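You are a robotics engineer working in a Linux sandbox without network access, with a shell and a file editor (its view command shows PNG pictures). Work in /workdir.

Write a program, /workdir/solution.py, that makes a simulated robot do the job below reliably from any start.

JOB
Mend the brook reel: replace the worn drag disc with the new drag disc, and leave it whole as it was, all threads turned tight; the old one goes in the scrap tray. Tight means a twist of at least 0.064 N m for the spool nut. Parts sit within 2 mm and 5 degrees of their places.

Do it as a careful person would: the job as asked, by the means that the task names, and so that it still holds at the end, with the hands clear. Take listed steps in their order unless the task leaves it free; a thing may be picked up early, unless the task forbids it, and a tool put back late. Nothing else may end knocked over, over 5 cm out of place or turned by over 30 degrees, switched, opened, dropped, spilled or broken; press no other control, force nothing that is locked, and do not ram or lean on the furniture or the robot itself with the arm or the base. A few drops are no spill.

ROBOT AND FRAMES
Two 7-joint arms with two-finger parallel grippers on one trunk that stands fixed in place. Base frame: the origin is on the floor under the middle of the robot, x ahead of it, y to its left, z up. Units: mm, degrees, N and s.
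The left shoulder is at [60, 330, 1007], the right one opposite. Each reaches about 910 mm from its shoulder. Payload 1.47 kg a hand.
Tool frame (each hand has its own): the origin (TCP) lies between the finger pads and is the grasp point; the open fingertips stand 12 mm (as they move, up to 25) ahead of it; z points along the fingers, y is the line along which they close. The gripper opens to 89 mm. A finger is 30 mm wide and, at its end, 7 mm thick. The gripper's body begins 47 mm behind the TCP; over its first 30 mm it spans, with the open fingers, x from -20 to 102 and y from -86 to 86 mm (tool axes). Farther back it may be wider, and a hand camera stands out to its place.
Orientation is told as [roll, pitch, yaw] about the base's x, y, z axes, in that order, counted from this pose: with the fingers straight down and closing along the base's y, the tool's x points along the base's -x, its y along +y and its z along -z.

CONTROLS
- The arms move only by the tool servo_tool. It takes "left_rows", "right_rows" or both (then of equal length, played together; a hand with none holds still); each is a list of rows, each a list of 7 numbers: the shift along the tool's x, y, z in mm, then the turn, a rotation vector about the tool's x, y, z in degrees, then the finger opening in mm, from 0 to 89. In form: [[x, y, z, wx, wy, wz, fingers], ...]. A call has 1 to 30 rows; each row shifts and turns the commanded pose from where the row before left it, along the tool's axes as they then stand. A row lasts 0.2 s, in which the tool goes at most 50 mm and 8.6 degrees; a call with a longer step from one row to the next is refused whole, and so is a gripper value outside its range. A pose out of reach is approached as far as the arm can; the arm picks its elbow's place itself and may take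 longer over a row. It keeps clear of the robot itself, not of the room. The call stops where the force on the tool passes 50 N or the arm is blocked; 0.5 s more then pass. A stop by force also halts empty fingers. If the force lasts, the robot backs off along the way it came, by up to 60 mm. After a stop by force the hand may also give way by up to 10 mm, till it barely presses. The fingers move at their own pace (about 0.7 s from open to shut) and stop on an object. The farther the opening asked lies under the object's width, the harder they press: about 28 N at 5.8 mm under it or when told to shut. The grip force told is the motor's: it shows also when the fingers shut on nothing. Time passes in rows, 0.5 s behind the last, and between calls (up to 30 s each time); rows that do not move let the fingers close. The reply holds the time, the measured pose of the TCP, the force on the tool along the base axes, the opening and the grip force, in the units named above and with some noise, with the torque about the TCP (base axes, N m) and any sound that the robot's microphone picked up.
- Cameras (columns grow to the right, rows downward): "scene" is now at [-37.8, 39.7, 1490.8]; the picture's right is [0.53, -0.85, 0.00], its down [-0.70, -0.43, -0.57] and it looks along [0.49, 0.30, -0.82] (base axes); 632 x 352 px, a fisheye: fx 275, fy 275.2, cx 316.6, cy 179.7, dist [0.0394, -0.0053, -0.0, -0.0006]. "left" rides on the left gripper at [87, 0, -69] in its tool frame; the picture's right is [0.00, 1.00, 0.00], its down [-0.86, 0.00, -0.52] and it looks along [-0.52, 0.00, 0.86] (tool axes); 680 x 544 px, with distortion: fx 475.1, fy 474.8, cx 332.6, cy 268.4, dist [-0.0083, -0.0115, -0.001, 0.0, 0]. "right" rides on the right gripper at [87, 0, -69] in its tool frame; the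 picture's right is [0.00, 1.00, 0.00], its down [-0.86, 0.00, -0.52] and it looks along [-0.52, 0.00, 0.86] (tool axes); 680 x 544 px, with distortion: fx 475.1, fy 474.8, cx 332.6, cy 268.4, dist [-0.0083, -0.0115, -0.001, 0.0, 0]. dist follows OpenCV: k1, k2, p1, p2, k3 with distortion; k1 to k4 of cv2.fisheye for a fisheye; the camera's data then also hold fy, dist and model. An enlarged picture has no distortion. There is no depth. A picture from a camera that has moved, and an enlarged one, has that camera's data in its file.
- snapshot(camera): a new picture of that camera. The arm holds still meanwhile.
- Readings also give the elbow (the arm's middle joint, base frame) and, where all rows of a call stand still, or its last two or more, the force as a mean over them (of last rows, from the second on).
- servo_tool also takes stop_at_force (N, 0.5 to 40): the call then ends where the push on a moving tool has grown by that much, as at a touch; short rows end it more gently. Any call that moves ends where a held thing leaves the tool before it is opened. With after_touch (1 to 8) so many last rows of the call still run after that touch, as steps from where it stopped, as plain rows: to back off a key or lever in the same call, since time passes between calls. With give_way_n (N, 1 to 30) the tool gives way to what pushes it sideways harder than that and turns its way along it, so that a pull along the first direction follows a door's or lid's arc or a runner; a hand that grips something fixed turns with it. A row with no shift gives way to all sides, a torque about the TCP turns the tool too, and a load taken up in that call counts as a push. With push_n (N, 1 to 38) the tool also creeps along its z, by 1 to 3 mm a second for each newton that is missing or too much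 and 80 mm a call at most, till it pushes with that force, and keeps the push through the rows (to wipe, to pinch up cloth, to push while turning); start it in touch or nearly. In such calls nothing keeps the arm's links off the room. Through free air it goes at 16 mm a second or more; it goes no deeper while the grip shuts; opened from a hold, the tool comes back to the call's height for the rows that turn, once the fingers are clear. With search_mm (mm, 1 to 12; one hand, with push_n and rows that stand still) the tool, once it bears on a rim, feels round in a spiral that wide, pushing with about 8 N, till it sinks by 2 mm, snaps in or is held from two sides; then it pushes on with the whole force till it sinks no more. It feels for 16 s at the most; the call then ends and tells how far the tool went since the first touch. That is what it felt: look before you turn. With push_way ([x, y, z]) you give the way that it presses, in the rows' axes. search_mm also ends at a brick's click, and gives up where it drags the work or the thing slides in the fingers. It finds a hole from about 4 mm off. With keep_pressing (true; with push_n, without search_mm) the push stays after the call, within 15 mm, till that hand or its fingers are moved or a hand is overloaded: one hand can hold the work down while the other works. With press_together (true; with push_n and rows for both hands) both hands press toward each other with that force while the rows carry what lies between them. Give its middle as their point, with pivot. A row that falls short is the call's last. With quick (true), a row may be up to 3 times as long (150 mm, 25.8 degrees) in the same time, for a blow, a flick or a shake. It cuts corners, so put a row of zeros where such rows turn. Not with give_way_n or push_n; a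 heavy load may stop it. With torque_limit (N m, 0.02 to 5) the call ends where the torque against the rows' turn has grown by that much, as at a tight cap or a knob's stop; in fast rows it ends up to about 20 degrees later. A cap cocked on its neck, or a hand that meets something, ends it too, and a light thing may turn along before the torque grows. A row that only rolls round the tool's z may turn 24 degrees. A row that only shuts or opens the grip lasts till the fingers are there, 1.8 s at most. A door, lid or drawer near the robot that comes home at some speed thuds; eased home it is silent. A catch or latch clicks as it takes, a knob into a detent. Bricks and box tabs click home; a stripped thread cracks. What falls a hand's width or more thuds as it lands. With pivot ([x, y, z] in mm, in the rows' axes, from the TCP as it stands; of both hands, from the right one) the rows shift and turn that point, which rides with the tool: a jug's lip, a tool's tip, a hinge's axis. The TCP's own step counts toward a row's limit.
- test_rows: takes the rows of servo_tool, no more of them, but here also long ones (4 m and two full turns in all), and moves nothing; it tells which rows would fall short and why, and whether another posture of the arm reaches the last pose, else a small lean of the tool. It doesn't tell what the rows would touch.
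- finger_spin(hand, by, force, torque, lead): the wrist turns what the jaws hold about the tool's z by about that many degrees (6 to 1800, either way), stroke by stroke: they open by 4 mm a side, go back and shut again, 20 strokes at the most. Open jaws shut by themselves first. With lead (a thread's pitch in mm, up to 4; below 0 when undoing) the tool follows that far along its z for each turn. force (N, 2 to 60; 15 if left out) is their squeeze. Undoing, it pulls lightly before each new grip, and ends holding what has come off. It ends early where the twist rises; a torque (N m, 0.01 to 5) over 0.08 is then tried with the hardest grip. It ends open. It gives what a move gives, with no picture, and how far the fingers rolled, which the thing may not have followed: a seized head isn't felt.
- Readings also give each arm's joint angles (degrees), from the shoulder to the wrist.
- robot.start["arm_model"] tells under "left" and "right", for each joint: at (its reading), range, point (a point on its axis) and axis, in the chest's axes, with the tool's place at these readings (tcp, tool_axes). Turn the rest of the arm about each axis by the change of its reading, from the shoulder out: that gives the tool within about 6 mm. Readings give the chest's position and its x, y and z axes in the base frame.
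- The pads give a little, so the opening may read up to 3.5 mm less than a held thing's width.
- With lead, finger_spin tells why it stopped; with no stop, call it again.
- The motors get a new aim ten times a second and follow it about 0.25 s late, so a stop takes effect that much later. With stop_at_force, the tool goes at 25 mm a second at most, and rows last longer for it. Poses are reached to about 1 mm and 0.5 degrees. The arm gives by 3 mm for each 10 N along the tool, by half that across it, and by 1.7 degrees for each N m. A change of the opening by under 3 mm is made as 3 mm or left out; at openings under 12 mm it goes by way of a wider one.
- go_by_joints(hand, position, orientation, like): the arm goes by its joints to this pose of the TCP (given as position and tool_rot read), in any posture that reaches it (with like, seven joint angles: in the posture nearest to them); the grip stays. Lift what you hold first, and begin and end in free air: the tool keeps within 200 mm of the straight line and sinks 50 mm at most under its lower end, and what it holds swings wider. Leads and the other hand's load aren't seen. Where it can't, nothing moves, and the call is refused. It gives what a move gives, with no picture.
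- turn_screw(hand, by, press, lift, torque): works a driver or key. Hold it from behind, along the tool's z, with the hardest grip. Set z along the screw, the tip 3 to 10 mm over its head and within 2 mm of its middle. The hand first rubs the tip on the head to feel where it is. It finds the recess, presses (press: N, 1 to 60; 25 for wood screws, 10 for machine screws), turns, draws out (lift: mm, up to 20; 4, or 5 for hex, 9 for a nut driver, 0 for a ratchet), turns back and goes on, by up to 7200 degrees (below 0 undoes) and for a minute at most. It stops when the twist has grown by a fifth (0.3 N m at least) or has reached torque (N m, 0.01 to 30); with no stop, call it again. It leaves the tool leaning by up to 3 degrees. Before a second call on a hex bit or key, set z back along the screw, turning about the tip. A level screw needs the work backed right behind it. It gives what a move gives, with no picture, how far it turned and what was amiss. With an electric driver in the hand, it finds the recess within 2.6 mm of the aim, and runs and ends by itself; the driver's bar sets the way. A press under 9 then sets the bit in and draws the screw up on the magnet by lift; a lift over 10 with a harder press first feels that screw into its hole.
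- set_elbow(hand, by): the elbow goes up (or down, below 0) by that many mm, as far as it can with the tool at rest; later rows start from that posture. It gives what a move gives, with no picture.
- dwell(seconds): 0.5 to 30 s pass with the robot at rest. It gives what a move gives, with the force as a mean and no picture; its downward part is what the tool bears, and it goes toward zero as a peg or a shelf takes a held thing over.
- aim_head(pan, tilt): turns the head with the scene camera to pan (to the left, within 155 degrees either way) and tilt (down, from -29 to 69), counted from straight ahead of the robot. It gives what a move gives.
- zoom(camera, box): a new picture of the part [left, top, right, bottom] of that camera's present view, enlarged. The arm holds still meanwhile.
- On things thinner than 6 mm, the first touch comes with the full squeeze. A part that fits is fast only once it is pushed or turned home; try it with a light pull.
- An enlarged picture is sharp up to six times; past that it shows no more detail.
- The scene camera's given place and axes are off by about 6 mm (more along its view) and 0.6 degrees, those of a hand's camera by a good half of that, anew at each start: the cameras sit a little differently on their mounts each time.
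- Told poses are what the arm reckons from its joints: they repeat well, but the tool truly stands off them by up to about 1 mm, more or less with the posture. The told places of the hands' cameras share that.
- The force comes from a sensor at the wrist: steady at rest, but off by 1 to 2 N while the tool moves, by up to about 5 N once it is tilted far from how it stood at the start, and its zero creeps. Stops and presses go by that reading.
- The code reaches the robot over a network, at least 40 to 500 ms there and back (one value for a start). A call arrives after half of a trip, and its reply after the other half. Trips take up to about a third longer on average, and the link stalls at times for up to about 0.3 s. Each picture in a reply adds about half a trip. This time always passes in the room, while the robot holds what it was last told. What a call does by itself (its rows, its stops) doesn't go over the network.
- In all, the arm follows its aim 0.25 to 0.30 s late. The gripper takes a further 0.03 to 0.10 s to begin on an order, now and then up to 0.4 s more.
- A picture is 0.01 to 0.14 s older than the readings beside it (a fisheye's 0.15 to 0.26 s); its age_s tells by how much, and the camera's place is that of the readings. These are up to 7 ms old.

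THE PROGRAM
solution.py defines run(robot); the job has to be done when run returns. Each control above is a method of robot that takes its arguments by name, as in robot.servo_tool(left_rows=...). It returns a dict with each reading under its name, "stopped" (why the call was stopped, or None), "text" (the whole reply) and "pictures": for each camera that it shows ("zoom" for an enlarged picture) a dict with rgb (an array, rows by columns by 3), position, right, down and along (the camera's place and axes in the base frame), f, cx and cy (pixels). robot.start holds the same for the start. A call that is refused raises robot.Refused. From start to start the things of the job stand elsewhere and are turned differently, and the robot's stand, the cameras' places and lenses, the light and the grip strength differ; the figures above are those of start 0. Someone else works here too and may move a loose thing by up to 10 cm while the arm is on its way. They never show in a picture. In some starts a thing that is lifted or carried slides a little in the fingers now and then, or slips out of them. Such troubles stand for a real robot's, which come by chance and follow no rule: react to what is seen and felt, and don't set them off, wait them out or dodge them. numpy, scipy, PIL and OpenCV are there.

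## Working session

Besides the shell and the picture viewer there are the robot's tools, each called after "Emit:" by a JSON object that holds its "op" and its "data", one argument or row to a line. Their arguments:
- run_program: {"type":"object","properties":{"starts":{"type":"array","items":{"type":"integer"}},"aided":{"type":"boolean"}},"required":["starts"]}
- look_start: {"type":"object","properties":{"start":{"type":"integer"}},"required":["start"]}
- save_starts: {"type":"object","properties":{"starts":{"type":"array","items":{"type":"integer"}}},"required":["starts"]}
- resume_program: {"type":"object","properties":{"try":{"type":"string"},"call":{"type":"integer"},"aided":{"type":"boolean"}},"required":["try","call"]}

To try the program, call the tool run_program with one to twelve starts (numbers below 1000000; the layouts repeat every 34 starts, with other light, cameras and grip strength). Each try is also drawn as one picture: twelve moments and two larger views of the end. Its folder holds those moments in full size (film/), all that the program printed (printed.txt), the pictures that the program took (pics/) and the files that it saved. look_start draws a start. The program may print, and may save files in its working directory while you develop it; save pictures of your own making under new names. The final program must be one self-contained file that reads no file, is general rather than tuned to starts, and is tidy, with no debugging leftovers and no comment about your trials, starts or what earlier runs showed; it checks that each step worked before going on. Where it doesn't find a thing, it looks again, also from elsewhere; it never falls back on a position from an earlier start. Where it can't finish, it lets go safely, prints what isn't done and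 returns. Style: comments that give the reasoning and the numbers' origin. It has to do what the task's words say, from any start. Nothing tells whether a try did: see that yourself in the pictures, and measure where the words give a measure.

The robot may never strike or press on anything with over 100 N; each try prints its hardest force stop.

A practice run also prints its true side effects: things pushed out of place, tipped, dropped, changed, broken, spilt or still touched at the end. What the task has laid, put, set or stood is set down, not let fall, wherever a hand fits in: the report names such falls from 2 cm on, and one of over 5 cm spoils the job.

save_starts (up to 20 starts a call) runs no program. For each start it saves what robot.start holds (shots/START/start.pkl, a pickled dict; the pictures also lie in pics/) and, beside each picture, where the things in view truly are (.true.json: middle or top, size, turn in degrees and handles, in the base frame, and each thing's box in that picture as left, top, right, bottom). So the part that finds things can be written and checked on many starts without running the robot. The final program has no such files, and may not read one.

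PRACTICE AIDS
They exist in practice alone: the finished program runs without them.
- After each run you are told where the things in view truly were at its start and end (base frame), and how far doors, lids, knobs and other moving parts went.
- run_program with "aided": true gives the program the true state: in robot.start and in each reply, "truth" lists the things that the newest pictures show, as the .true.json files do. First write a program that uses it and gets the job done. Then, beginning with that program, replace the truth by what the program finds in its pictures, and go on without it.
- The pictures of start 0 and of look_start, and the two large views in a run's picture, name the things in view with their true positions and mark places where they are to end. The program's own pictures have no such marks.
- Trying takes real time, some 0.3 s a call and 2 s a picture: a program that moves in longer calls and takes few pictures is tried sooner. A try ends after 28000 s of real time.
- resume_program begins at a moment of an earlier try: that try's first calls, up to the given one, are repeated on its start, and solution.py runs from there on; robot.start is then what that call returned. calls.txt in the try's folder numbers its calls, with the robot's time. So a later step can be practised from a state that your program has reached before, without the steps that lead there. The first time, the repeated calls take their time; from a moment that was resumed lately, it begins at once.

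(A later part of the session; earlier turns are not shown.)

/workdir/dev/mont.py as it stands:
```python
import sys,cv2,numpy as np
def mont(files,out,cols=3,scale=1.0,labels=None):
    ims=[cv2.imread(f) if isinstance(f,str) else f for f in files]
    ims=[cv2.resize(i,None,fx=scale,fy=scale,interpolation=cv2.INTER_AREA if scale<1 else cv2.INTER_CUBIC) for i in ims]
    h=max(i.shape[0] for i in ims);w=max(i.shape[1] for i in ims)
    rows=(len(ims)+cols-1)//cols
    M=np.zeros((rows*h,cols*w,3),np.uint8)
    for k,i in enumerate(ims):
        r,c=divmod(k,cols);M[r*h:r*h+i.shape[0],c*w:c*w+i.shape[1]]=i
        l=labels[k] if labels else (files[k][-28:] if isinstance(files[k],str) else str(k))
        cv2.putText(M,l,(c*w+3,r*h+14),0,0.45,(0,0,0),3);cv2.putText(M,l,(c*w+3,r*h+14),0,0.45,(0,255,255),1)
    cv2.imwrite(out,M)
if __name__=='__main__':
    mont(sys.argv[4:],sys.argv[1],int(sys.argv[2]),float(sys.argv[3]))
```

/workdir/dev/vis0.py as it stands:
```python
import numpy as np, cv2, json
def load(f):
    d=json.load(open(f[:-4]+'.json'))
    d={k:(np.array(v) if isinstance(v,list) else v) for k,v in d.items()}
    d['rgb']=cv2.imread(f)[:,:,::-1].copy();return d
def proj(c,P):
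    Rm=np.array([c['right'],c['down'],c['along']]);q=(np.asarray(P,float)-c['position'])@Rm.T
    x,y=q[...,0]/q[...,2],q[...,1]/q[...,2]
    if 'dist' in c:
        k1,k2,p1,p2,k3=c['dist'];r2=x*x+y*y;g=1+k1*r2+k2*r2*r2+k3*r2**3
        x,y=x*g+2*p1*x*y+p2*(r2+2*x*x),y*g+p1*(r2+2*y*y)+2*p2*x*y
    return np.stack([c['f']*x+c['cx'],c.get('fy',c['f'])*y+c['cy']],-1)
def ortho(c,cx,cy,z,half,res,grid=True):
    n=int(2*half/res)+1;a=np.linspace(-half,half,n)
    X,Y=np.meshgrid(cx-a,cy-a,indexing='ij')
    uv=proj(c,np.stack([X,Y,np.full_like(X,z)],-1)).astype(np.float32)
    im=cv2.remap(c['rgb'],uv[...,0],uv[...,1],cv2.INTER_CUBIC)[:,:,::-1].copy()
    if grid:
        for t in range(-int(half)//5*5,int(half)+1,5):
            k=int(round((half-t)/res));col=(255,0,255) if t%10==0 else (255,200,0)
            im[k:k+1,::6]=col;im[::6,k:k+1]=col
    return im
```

```bash
cd /workdir; ls; ls src dev runs | head -100; cat src/10_head.py src/20_parts.py src/30_vision.py
```

```text
dev
pics
runs
shots
solution.py
src
start0
dev:
V.py
e1.py
e10.py
e2.py
e3.py
e4.py
e5.py
e6.py
e7.py
e8.py
e9.py
geo1.py
lib0.py
list.py
mont.py
t1.py
vis0.py

runs:
003_start0
004_start0
005_start0
006_start0
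007_start0
008_start0
009_start0
010_start0
011_start0
012_start0
013_start0
013_start1
013_start10
013_start13
013_start14
013_start18
013_start3
013_start7
014_start3

src:
10_head.py
20_parts.py
30_vision.py
"""Mend the brook reel: change its drag disc and leave the reel whole and tight."""
from dataclasses import dataclass

import cv2
import numpy as np
from scipy.ndimage import gaussian_filter1d
from scipy.optimize import least_squares
from scipy.spatial.transform import Rotation

UP = np.array([0.0, 0.0, 1.0])


def turn(axis, degrees):
    """Rotation matrix about an axis of any length."""
    axis = np.asarray(axis, float)
    return Rotation.from_rotvec(axis / np.linalg.norm(axis) * degrees, degrees=True).as_matrix()


def from_rotvec(degrees):
    return Rotation.from_rotvec(degrees, degrees=True).as_matrix()


def to_rotvec(matrix):
    return Rotation.from_matrix(matrix).as_rotvec(degrees=True)


def wrap(degrees):
    return (degrees + 180.0) % 360.0 - 180.0


def heading(degrees):
    """Level unit vector at that angle from the base's x."""
    return np.array([np.cos(np.radians(degrees)), np.sin(np.radians(degrees)), 0.0])


def apart(a, b):
    """Distance of two points seen from above."""
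    return float(np.hypot(a[0] - b[0], a[1] - b[1]))


@dataclass
class Pose:
    """A rigid frame. A part's frame lies in the middle of its top face, with z out of that face."""
    R: np.ndarray
    t: np.ndarray

    def __matmul__(self, other):
        return Pose(self.R @ other.R, self.R @ other.t + self.t)

    def inverse(self):
        return Pose(self.R.T, -self.R.T @ self.t)

    def apply(self, points):
        return np.asarray(points, float) @ self.R.T + self.t

    def shifted(self, by):
        return Pose(self.R, self.t + by)

    @property
    def tilt(self):
        return float(np.degrees(np.arccos(np.clip(self.R[2, 2], -1, 1))))

    @property
    def yaw(self):
        return float(np.degrees(np.arctan2(self.R[1, 0], self.R[0, 0])))


def upright(point, yaw=0.0):
    return Pose(turn(UP, yaw), np.array(point, float))


@dataclass(eq=False)
class Part:
    name: str
    width: float        # across the rim that the fingers take
    height: float       # from its foot to its top face
    tone: tuple         # weights of R, G and B that set its face off from what is around
    rings: np.ndarray   # circles on its face: x, y, radius, +1 if the tone rises outward, else -1


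def dots(count, first, orbit, radius):
    return [(*(orbit * heading(k * 360 / count)[:2]), radius, 1) for k in range(first, count)]


NUT = Part("spool nut", 16.0, 18.0, (1, -1, 0), np.array([(0, 0, 7.4, -1)]))
SPOOL = Part("spool", 59.0, 25.0, (1, 0, 0), np.array(dots(12, 1, 23.4, 3.12) + dots(10, 0, 14.45, 2.34)))
NEW = Part("new drag disc", 30.0, 8.0, (1, 0, -0.5), np.array([(0, 0, 14.0, -1), (0, 0, 3.2, 1)]))
WORN = Part("worn drag disc", 30.0, 8.0, (0.4, 0.6, 0), np.array([(0, 0, 14.3, 1), (0, 0, 3.2, -1)]))
KNOB = np.array([22.0, 0.0, 12.0])


class View:
    """One picture of a hand camera, with the camera's pose put right by its calibrated mount."""

    def __init__(self, picture, mount):
        self.picture = picture
        self.rgb = np.asarray(picture["rgb"], np.float32)
        self.told = Pose(np.array([picture[k] for k in ("right", "down", "along")], float).T,
                         np.array(picture["position"], float))
        self.camera = self.told @ mount

    def project(self, points):
        """Pixels of base-frame points, by OpenCV's lens model; points far off the axis get -1."""
        pic = self.picture
        q = self.camera.inverse().apply(points)
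        x, y = np.moveaxis(q[..., :2] / np.maximum(q[..., 2:], 1e-3), -1, 0)
        k1, k2, p1, p2, k3 = pic.get("dist", (0, 0, 0, 0, 0))
        r2 = np.minimum(x * x + y * y, 2.0)
        gain = 1 + r2 * (k1 + r2 * (k2 + r2 * k3))
        u = pic["f"] * (x * gain + 2 * p1 * x * y + p2 * (r2 + 2 * x * x)) + pic["cx"]
        v = pic.get("fy", pic["f"]) * (y * gain + p1 * (r2 + 2 * y * y) + 2 * p2 * x * y) + pic["cy"]
        return np.where((r2 < 2.0)[..., None], np.stack([u, v], -1), -1).astype(np.float32)

    def grain(self, point):
        """Millimetres that one pixel covers at a point."""
        return float(np.linalg.norm(point - self.camera.t) / self.picture["f"])

    def sample(self, points, spacing=0.0):
        """Colours at a 2-D array of points, blurred to suit their spacing; NaN outside the picture."""
        blur = 0.5 * spacing / self.grain(points.reshape(-1, 3).mean(0))
        rgb = cv2.GaussianBlur(self.rgb, (0, 0), blur) if blur > 0.6 else self.rgb
        return cv2.remap(rgb, self.project(points), None, cv2.INTER_LINEAR, borderValue=(np.nan,) * 3)

    def plan(self, plane, half, spacing):
        """The picture laid flat on a plane, where circles are round: its points and their colours."""
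        steps = np.arange(-half, half + spacing / 2, spacing)
        x, y = np.meshgrid(steps, steps)
        points = plane.apply(np.stack([x, y, np.zeros_like(x)], -1))
        return points, self.sample(points, spacing)


def ring_points(part, gap):
    """Points about gap apart on the part's circles: each one's circle and its outward direction."""
    counts = np.maximum(12, (2 * np.pi * part.rings[:, 2] / gap).astype(int))
    angles = np.concatenate([np.arange(n) * 2 * np.pi / n for n in counts])
    return np.repeat(part.rings, counts, axis=0), np.stack([np.cos(angles), np.sin(angles)], -1)


def trace(view, part, pose, reach):
    """Find each circle's edge within reach of where the pose puts it.

    Returns the rays to the edge points (camera frame), their circles, and how many were sought.
    """
    rings, outward = ring_points(part, 0.8)
    step = max(0.04, view.grain(pose.t) / 3)
    offsets = np.arange(-reach - 8 * step, reach + 8.5 * step, step)

    def at(offset):
        flat = rings[:, None, :2] + outward[:, None] * (rings[:, 2:3] + offset)[..., None]
        return pose.apply(np.concatenate([flat, np.zeros_like(flat[..., :1])], -1))

    tone = view.sample(at(offsets[None])) @ np.array(part.tone, np.float32)
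    slope = np.nan_to_num(gaussian_filter1d(tone, 2.5, axis=1, order=1) * rings[:, 3:])
    best = slope[:, 8:-8].argmax(1) + 8
    before, peak, after = (slope[np.arange(len(best)), best + k] for k in (-1, 0, 1))
    # A slope of 1 is a step of some 8 grey levels, which is above the grain of these cameras.
    found = (peak > 1.0) & (peak >= before) & (peak >= after)
    nudge = 0.5 * (after - before) / np.maximum(2 * peak - before - after, 1e-6)
    edges = at((offsets[best] + step * np.clip(nudge, -0.5, 0.5))[:, None])[:, 0]
    return view.camera.inverse().apply(edges[found]), rings[found], len(rings)


def misfit(camera, pose, rays, rings):
    """How far (mm) each ray meets the part's face from its circle."""
    eye = pose.inverse() @ camera
    rays = rays @ eye.R.T
    hits = eye.t[:2] - rays[:, :2] * (eye.t[2] / rays[:, 2:])
    return np.linalg.norm(hits - rings[:, :2], axis=1) - rings[:, 2]


def fit(views, part, guess, free_height=False, free_tilt=False, reach=2.0):
    """Fit the part's circles to the edges in the views. Returns its pose and the share of edge that fits."""
    free = np.array([True, True, free_height, free_tilt, free_tilt, part is SPOOL])
    slack = max(0.15, 0.5 * max(view.grain(guess.t) for view in views))
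    pose = guess

    def moved(values):
        step = np.zeros(6)
        step[free] = values
        return pose @ Pose(from_rotvec(step[3:]), step[:3])

    def errors(values):
        trial = moved(values)
        return np.concatenate([misfit(v.camera, trial, rays, rings) for v, (rays, rings, _) in zip(views, edges)])

    for width in (reach, max(reach / 2, 3 * slack), 3 * slack):
        edges = [trace(view, part, pose, width) for view in views]
        if sum(len(rays) for rays, _, _ in edges) < 20:
            return pose, 0.0
        result = least_squares(errors, np.zeros(free.sum()), loss="cauchy", f_scale=max(slack, width / 4),
                               max_nfev=30)
        pose = moved(result.x)
    return pose, float(np.sum(np.abs(result.fun) < 1.5 * slack) / sum(n for _, _, n in edges))


def spot(view, part, plane, half, count=3):
    """Likely poses of a part whose face lies in a plane, within half of that plane's origin.

    Each place is scored by how well the tone's gradient points across the part's circles there.
    """
    spacing = max(0.3, view.grain(plane.t), half / 450)
    points, rgb = view.plan(plane, half + part.width / 2, spacing)
    tone = cv2.GaussianBlur(rgb @ np.array(part.tone, np.float32), (0, 0), 1.0)
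    slope = np.nan_to_num(np.stack(np.gradient(tone)[::-1]))
    slope /= np.hypot(*slope) + 3.0          # faint edges count nearly as much as glaring ones
    rings, outward = ring_points(part, spacing)
    size = int(part.width / 2 / spacing) + 2

    def stencil(yaw):
        spin = turn(UP, yaw)[:2, :2]
        cells = np.rint((rings[:, :2] + outward * rings[:, 2:3]) @ spin.T / spacing).astype(int) + size
        kernels = np.zeros((2, 2 * size + 1, 2 * size + 1), np.float32)
        for kernel, weights in zip(kernels, (outward @ spin.T * rings[:, 3:]).T):
            np.add.at(kernel, (cells[:, 1], cells[:, 0]), weights / len(rings))
        return kernels

    # The spool's outer dots repeat every 30 degrees; that places it, and its turn is settled after.
    yaws = range(0, 30, 4) if part is SPOOL else [0]
    score = np.max([sum(cv2.filter2D(s, -1, k) for s, k in zip(slope, stencil(yaw))) for yaw in yaws], axis=0)
    score[:size], score[-size:], score[:, :size], score[:, -size:] = -1, -1, -1, -1
    poses = []
    for _ in range(count):
        row, column = np.unravel_index(score.argmax(), score.shape)
        if score[row, column] < 0.1:
            break
        pose = Pose(plane.R, points[row, column])
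        if part is SPOOL:
            patch = slope[:, row - size:row + size + 1, column - size:column + size + 1]
            yaw = max(range(0, 360, 2), key=lambda angle: np.sum(patch * stencil(angle)))
            pose = pose @ upright((0, 0, 0), yaw)
        poses.append(pose)
        cv2.circle(score, (int(column), int(row)), size, -1, -1)
    return poses


def calibrate(views, part, guess):
    """The camera's true seat on its mount, from views of one part that stands upright and still.

    Turning the wrist between the views shows where the camera sits across the tool. Along the tool
    only a known height shows it, so the guess must have the part's true height.
    Returns the mount (camera frame), the part's pose and the median misfit in mm.
    """
    edges = [trace(view, part, pose, 0.5)[:2] for view, pose in views]

    def unpack(x):
        return Pose(from_rotvec(x[3:6]), x[:3]), guess @ upright((x[6], x[7], 0), x[8])

    def errors(x):
        mount, pose = unpack(x)
        # The mounts are told to sit within some 4 mm and 0.4 degrees; that holds what the views leave open.
        prior = 0.2 * x / (4, 4, 4, 0.4, 0.4, 0.4, 50, 50, 50)
        return np.concatenate([misfit(v.told @ mount, pose, *e) for (v, _), e in zip(views, edges)] + [prior])

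    rough = least_squares(errors, np.zeros(9), loss="soft_l1")
    result = least_squares(errors, rough.x, loss="cauchy", f_scale=0.2)
    return *unpack(result.x), float(np.median(np.abs(result.fun)))
```

```bash
cd /workdir; cat dev/V.py dev/t1.py dev/lib0.py dev/e10.py; nproc; free -g
```

```text
import sys,glob,json,time,os
sys.path.insert(0,'/workdir/dev')
from vis0 import load
from mont import mont
for _f in sorted(glob.glob('/workdir/src/*.py')): exec(compile(open(_f).read(),_f,'exec'))
np.set_printoptions(precision=2,suppress=True,linewidth=200)
I=Pose(np.eye(3),np.zeros(3))
def draw(v,part,pose,crop=True,col=(255,0,255),im=None):
    im=np.clip(v.rgb,0,255).astype(np.uint8)[:,:,::-1].copy() if im is None else im
    r,o=ring_points(part,1.0);P=pose.apply(np.c_[r[:,:2]+o*r[:,2:3],0*r[:,0]])
    for u in v.project(P): cv2.circle(im,(int(u[0]*8),int(u[1]*8)),6,col,-1,cv2.LINE_AA,3)
    return im
from V import *
for s in (1,10,0,3,7,13,14,18):
    d=f'runs/013_start{s}/';D=json.load(open(d+'data.json'));T=D['T'];c=np.array(T['spool nut']['centre'])-[0,0,9]
    Z=[View(load(f),I) for f in sorted(glob.glob(d+'pics/*zoom.png'))]
    vs=[];t0=time.time()
    for v in Z[:8]:
        g=spot(v,SPOOL,upright(c),15,1)
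        if not g: continue
        p,q=fit([v],SPOOL,g[0],True,True);vs.append((v,p));
        if s==1:print(p.t,round(p.yaw,2),round(p.tilt,2),round(q,2))
    z=D['touch'][2]-25.1-18 if s in(1,10,13,14,18) else 766
    m,p,e=calibrate(vs,SPOOL,upright([*vs[0][1].t[:2],z],vs[0][1].yaw))
    print(s,m.t,to_rotvec(m.R),p.t-c,round(p.yaw,2),round(e,3),round(time.time()-t0,1))
    for v in Z:v.camera=v.told@m
    if s in(1,10):
        for v in Z[:8]:
            pp,q=fit([v],SPOOL,p,True,True);pn,qn=fit([v],NUT,p.shifted([0,0,18]),True)
            print('   ',pp.t-p.t,round(pp.yaw-p.yaw,2),round(pp.tilt,2),round(q,2),'nut',pn.t-p.t,round(qn,2))
        pn,qn=fit(Z[:8],NUT,p.shifted([0,0,18]),True);print('nut',pn.t-p.t,qn,np.median(np.concatenate([misfit(v.camera,pn,*trace(v,NUT,pn,0.5)[:2]) for v in Z[:8]])))
import numpy as np, cv2, json
from scipy.spatial.transform import Rotation as Rot
R0=np.diag([-1.,1,-1])
def rotm(rpy): return Rot.from_euler('xyz',rpy,degrees=True).as_matrix()@R0
def tip(w): return float(np.interp(w,[0,16,24,30,38,45,59,70,89],[24.4,25.2,25.1,24.9,24.3,23.7,21.4,18.7,12.3]))
class Arm:
    def __init__(s,robot,side):
        s.r=robot;s.side=side;s.last=robot.start
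        s.p=np.array(robot.start[side+'_position'],float);s.R=rotm(robot.start[side+'_tool_rot']);s.w=min(89,robot.start[side+'_width'])
    def sync(s,rep):
        s.last=rep;s.p=np.array(rep[s.side+'_position'],float);s.R=rotm(rep[s.side+'_tool_rot'])
    def rows(s,p,R,w,step=40,ang=8):
        d=np.array(p,float)-s.p;rv=Rot.from_matrix(s.R.T@R).as_rotvec()
        n=int(max(1,np.ceil(np.linalg.norm(d)/step),np.ceil(np.degrees(np.linalg.norm(rv))/ang)))
        out=[];Rc=s.R.copy()
        for i in range(n):
            out.append([*(Rc.T@d/n),*np.degrees(rv/n),w]);Rc=Rc@Rot.from_rotvec(rv/n).as_matrix()
        return [[float(v) for v in r] for r in out]
    def go(s,p=None,R=None,w=None,step=40,ang=8,hold=0,show=True,**kw):
        p=s.p if p is None else np.array(p,float);R=s.R if R is None else R
        if w is not None:s.w=w
        rows=s.rows(p,R,s.w,step,ang)+[[0,0,0,0,0,0,s.w]]*hold
        for i in range(0,len(rows),30):
            rep=s.r.servo_tool(**{s.side+'_rows':rows[i:i+30]},**kw)
            if rep['stopped']:break
        s.last=rep
        if rep['stopped'] or 'push_n' in kw or 'give_way_n' in kw: s.sync(rep)
        else: s.p=p;s.R=R
        if show: s.show(rep,'go %s'%np.round(p,1))
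        return rep
    def show(s,rep,tag=''):
        k=s.side
        ex=[l for l in rep['text'].split('\n') if not l.startswith(('left_','right_','chest','head','time_s','right joints','left joints'))];ex=[e[:75] for e in ex]
        print(tag,'->',rep[k+'_position'],rep[k+'_tool_rot'],'F',rep[k+'_contact_force'],'T',rep[k+'_torque'],'w',rep[k+'_width'],rep[k+'_grasp_force'],'t',rep['time_s'],ex)
        if 'truth' in rep:
            tr(rep)
    def look(s,box=(200,200,466,466)):
        rep=s.r.zoom(camera=s.side,box=list(box))
        if 'truth' in rep:
            tr(rep)
        return rep
def truth(rep,name):
    for t in rep.get('truth',[]):
        if t['name']==name and 'centre' in t:return t
def fine(A,p,R=None,n=3,tol=0.25):
    p=np.array(p,float);R=A.R if R is None else R
    for i in range(n):
        m=np.array(A.last[A.side+'_position']);e=p-m
        if np.abs(e).max()<tol:break
        A.go(A.p+e*0.8,show=False)
    A.show(A.last,'fine %s'%p)

_prev={}
def tr(rep):
    out=[]
    for t in rep['truth']:
        if 'centre' in t and any(n in t['name'] for n in('spool','disc','frame')):
            v=' '.join('%d'%x for x in (*t['centre'],t['yaw'],t['tilt']))
            if _prev.get(t['name'])!=v: out.append(t['name']+' '+v)
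            _prev[t['name']]=v
    if out: print('      ','; '.join(out))
def run(robot):
    for s,sg in(('right',-1),('left',1)):
        A=Arm(robot,s)
        def J(tag):
            r=A.last;print(s,tag,np.round(np.array(r[s+'_position'])-A.p,1),r[s+'_tool_rot'],[int(v) for v in r[s+'_joint angles']],int(r[s+'_elbow'][2]),r['time_s'],r['stopped'])
        rep=robot.go_by_joints(hand=s,position=[480,230*sg,980],orientation=[0,0,15*sg],like=[15,0,0,100,0,80,-150]);A.sync(rep);J('joints')
        for p,yaw in(([600,150,940],0),([710,55,850],0),([710,55,815],90),([710,55,815],0),([600,-50,790],0),([700,260,790],20),([600,300,790],30),([710,55,815],0),([480,230,980],15),([600,150,940],0),([710,55,850],0),([480,230,980],15)):
            A.go([p[0],p[1]*sg,p[2]],rotm([0,0,yaw*sg]),show=False)
            if s=='right':J(str(p))
        J('end')
2
               total        used        free      shared  buff/cache   available
Mem:               3           0           3           0           0           3
Swap:              0           0           0
```

```bash
cd /workdir; python3 dev/t1.py; cat dev/vis0.py dev/mont.py; cat dev/e9.py
```

```text
[705.55  41.62 764.81] -129.94 0.33 0.91
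[706.04  41.77 764.56] -129.94 0.36 0.86
[708.45  39.27 764.5 ] -129.97 0.5 0.86
[711.91  39.98 764.23] -129.95 0.55 0.87
[711.57  39.77 764.29] -129.93 0.59 0.92
[705.53  41.65 764.32] -129.98 0.31 0.82
[705.57  41.66 764.79] -129.93 0.39 0.89
[705.8   41.65 764.33] -129.97 0.32 0.87
1 [2.86 3.36 0.5 ] [-0.32 -0.29 -0.06] [-0.29 -1.31  0.1 ] -130.02 0.077 1.5
    [-0.17 -0.12  0.49] -0.01 0.11 0.91 nut [ 2.1  -0.21 15.06] 1.0
    [0.12 0.21 0.24] -0.02 0.07 0.86 nut [ 2.33  0.12 15.95] 1.0
    [-0.08 -0.23  0.17] -0.04 0.16 0.86 nut [ 1.43  1.19 16.06] 1.0
    [ 0.06  0.09 -0.11] -0.02 0.15 0.87 nut [ 0.06 -3.18 21.62] 0.48
    [-0.09  0.08 -0.05] -0.0 0.18 0.92 nut [ 0.02  2.59 14.23] 1.0
    [-0.33 -0.02  0.2 ] -0.06 0.13 0.82 nut [ 2.95 -0.09 15.46] 0.98
    [-0.25  0.05  0.33] -0.0 0.07 0.89 nut [ 2.02  0.79 15.74] 1.0
    [-0.12  0.05  0.16] -0.05 0.12 0.87 nut [ 2.14 -0.86 15.54] 1.0
nut [ 0.22  0.07 18.17] 0.6163793103448276 -0.15413704537682715
10 [-1.25  0.83 -0.27] [ 0.25 -0.23  0.02] [-0.6  -0.33  0.1 ] -129.9 0.058 1.4
    [-0.15  0.14  0.56] -0.08 0.28 0.91 nut [ 2.6   0.21 14.63] 1.0
    [-0.2  -0.12 -0.06] -0.09 0.3 0.85 nut [ 2.55 -0.02 15.2 ] 0.98
    [-0.05 -0.09  0.22] -0.1 0.31 0.86 nut [ 1.8   1.91 15.52] 1.0
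    [-0.06  0.04  0.06] -0.09 0.29 0.86 nut [ 0.03 -3.51 21.96] 0.64
    [ 0.02 -0.28  0.36] -0.08 0.29 0.91 nut [ 0.17 -2.71 21.95] 0.64
    [-0.11  0.01  0.12] -0.08 0.29 0.81 nut [ 3.63  0.12 15.13] 0.83
    [-0.12 -0.09  0.18] -0.09 0.27 0.88 nut [ 2.67  0.94 15.06] 1.0
    [-0.15  0.06  0.21] -0.11 0.31 0.86 nut [ 2.45 -0.76 15.33] 0.9
nut [ 0.17  0.05 18.12] 0.5538793103448276 -0.1325202093627178
0 [2.07 1.26 6.26] [-0.02  0.07  0.15] [ 0.03 -0.81  0.  ] -130.13 0.058 1.5
3 [-1.99 -6.12 -4.18] [0.27 0.08 0.13] [ 0.43 -0.08  0.  ] -130.12 0.08 1.5
7 [-1.56  2.42  5.18] [ 0.01 -0.18 -0.4 ] [-0.45  0.25  0.  ] -130.0 0.08 1.5
13 [ 0.07 -0.29 -0.57] [0.32 0.02 0.21] [-0.46  0.49 -0.1 ] -130.31 0.06 1.5
14 [-17.92 110.35  41.79] [38.33 -7.49 33.4 ] [-0.45 -0.53  0.2 ] -163.65 24.235 3.1
18 [-1.36  4.26  3.7 ] [ 0.18 -0.13 -0.24] [ 0.28 -0.03  0.4 ] -130.05 0.069 1.4
import numpy as np, cv2, json
def load(f):
    d=json.load(open(f[:-4]+'.json'))
    d={k:(np.array(v) if isinstance(v,list) else v) for k,v in d.items()}
    d['rgb']=cv2.imread(f)[:,:,::-1].copy();return d
def proj(c,P):
    Rm=np.array([c['right'],c['down'],c['along']]);q=(np.asarray(P,float)-c['position'])@Rm.T
    x,y=q[...,0]/q[...,2],q[...,1]/q[...,2]
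    if 'dist' in c:
        k1,k2,p1,p2,k3=c['dist'];r2=x*x+y*y;g=1+k1*r2+k2*r2*r2+k3*r2**3
        x,y=x*g+2*p1*x*y+p2*(r2+2*x*x),y*g+p1*(r2+2*y*y)+2*p2*x*y
    return np.stack([c['f']*x+c['cx'],c.get('fy',c['f'])*y+c['cy']],-1)
def ortho(c,cx,cy,z,half,res,grid=True):
    n=int(2*half/res)+1;a=np.linspace(-half,half,n)
    X,Y=np.meshgrid(cx-a,cy-a,indexing='ij')
    uv=proj(c,np.stack([X,Y,np.full_like(X,z)],-1)).astype(np.float32)
    im=cv2.remap(c['rgb'],uv[...,0],uv[...,1],cv2.INTER_CUBIC)[:,:,::-1].copy()
    if grid:
        for t in range(-int(half)//5*5,int(half)+1,5):
            k=int(round((half-t)/res));col=(255,0,255) if t%10==0 else (255,200,0)
            im[k:k+1,::6]=col;im[::6,k:k+1]=col
    return im
import sys,cv2,numpy as np
def mont(files,out,cols=3,scale=1.0,labels=None):
    ims=[cv2.imread(f) if isinstance(f,str) else f for f in files]
    ims=[cv2.resize(i,None,fx=scale,fy=scale,interpolation=cv2.INTER_AREA if scale<1 else cv2.INTER_CUBIC) for i in ims]
    h=max(i.shape[0] for i in ims);w=max(i.shape[1] for i in ims)
    rows=(len(ims)+cols-1)//cols
    M=np.zeros((rows*h,cols*w,3),np.uint8)
    for k,i in enumerate(ims):
        r,c=divmod(k,cols);M[r*h:r*h+i.shape[0],c*w:c*w+i.shape[1]]=i
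        l=labels[k] if labels else (files[k][-28:] if isinstance(files[k],str) else str(k))
        cv2.putText(M,l,(c*w+3,r*h+14),0,0.45,(0,0,0),3);cv2.putText(M,l,(c*w+3,r*h+14),0,0.45,(0,255,255),1)
    cv2.imwrite(out,M)
if __name__=='__main__':
    mont(sys.argv[4:],sys.argv[1],int(sys.argv[2]),float(sys.argv[3]))
def zoom_at(A,P,half):
    rep=A.last;k=A.side;R=rotm(rep[k+'_tool_rot']);p=np.array(rep[k+'_position'])
    q=R.T@(np.array(P)-p)-[87,0,-69];q=np.array([[0,1,0],[-.856,0,-.517],[-.517,0,.856]])@q
    u,v,h=332+475*q[0]/q[2],268+475*q[1]/q[2],475*half/q[2]
    box=[max(0,u-h*1.1),max(0,v-h*.88),min(679,u+h*1.1),min(543,v+h*.88)]
    return A.r.zoom(camera=k,box=[int(b) for b in box])
def run(robot):
    arms={s:Arm(robot,s) for s in('left','right')};sg={'left':1,'right':-1}
    T={}
    def note(rep):
        for t in rep['truth']:
            if 'centre' in t and 'size' in t:T[t['name']]=t
    note(robot.start)
    for s,A in arms.items(): A.go([450,300*sg[s],1000],rotm([0,0,0]),show=False)
    for s,A in arms.items():
        A.go([600,150*sg[s],940],show=False);note(robot.snapshot(camera=s))
    c=np.array(T['spool nut']['centre'])+[0,0,-9];s='left' if c[1]>0 else 'right';A=arms[s];o='left' if s=='right' else 'right'
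    arms[o].go([450,300*sg[o],1000],show=False)
    A.go(c+[0,0,90],show=False)
    for d,yaw in(([0,0,85],0),([0,0,48],0),([0,0,48],45),([0,0,48],90),([0,0,85],90),([-35,0,60],0),([0,-30,60],0),([0,30,60],0)):
        A.go(c+d,rotm([0,0,yaw*sg[s]]),hold=1,show=False);note(zoom_at(A,c,42))
    A.go(c+[0,0,55],w=14,show=False);A.go(c+[0,0,49],w=7,hold=2,show=False);rep=A.go(c+[0,0,38],step=1,stop_at_force=2,show=False)
    out=dict(side=s,touch=rep[s+'_position'],w=rep[s+'_width'],J=rep[s+'_joint angles'])
    A.go(c+[0,0,90],w=89,show=False)
    d=np.array(T['new drag disc']['centre'])+[0,0,4]
    if d[1]*sg[s]<0:
        A.go([450,300*sg[s],1000],show=False);A=arms[o]
    A.go([min(d[0],680),d[1],860],show=False);note(robot.snapshot(camera=A.side));zoom_at(A,d,25)
    out['T']=T;json.dump(out,open('data.json','w'))
    print({k:v for k,v in out.items() if k!='T'},T['brook reel leaflet']['centre'],T['brook reel leaflet']['yaw'])
```

View /workdir/start0/pics/000_scene.png

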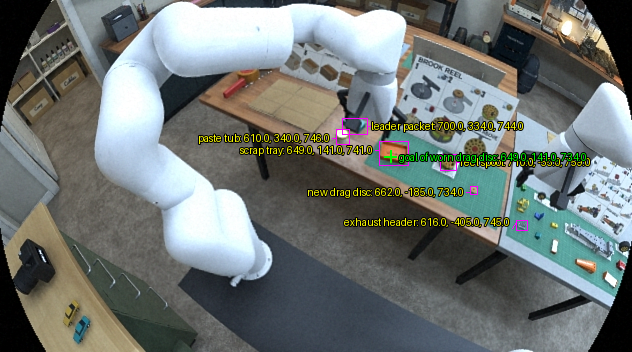

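```bash
cd /workdir; for r in 006 007 008 009; do echo $r; ls runs/${r}_start0/pics | grep png | tr '\n' ' '; echo; done; ls runs/013_start1/pics | grep png | tr '\n' ' '; python3 dev/mont.py /tmp/a.png 4 0.5 $(ls runs/006_start0/pics/*.png runs/007_start0/pics/*.png| head -16)
```

```text
006
000_left.png 000_right.png 000_scene.png 005_zoom.png 011_zoom.png 018_zoom.png 024_zoom.png 030_zoom.png 037_zoom.png 043_zoom.png 049_zoom.png 
007
050_zoom.png 100_zoom.png 102_zoom.png 104_zoom.png 
008
106_zoom.png 112_zoom.png 114_zoom.png 121_right.png 123_right.png 126_right.png 132_right.png 134_zoom.png 136_zoom.png 139_zoom.png 142_zoom.png 
009
151_zoom.png 153_zoom.png 156_zoom.png 162_zoom.png 165_zoom.png 167_zoom.png 173_zoom.png 180_zoom.png 182_zoom.png 185_zoom.png 193_zoom.png 199_zoom.png 202_zoom.png 205_zoom.png 212_zoom.png 220_zoom.png 
000_left.png 000_right.png 000_scene.png 004_left.png 007_right.png 012_zoom.png 014_zoom.png 016_zoom.png 019_zoom.png 021_zoom.png 023_zoom.png 026_zoom.png 028_zoom.png 037_right.png 038_zoom.png 
```

View /tmp/a.png

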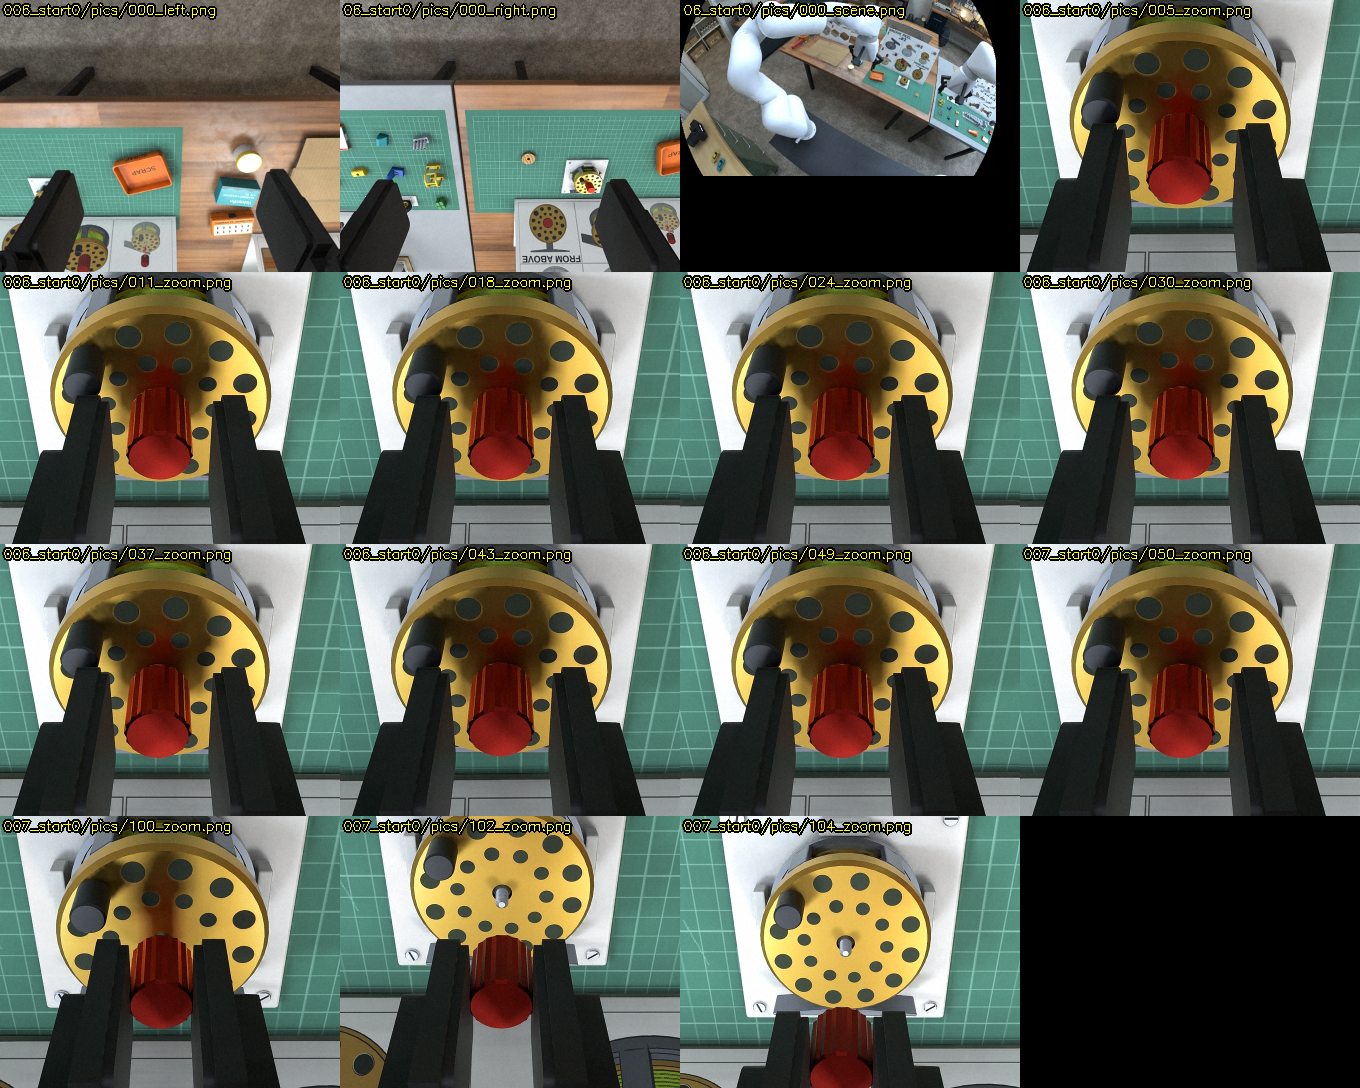

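```bash
cd /workdir; python3 dev/mont.py /tmp/a.png 4 0.5 $(ls runs/008_start0/pics/*.png); python3 dev/mont.py /tmp/b.png 4 0.5 $(ls runs/009_start0/pics/*.png)
```

```text
(no output)
```

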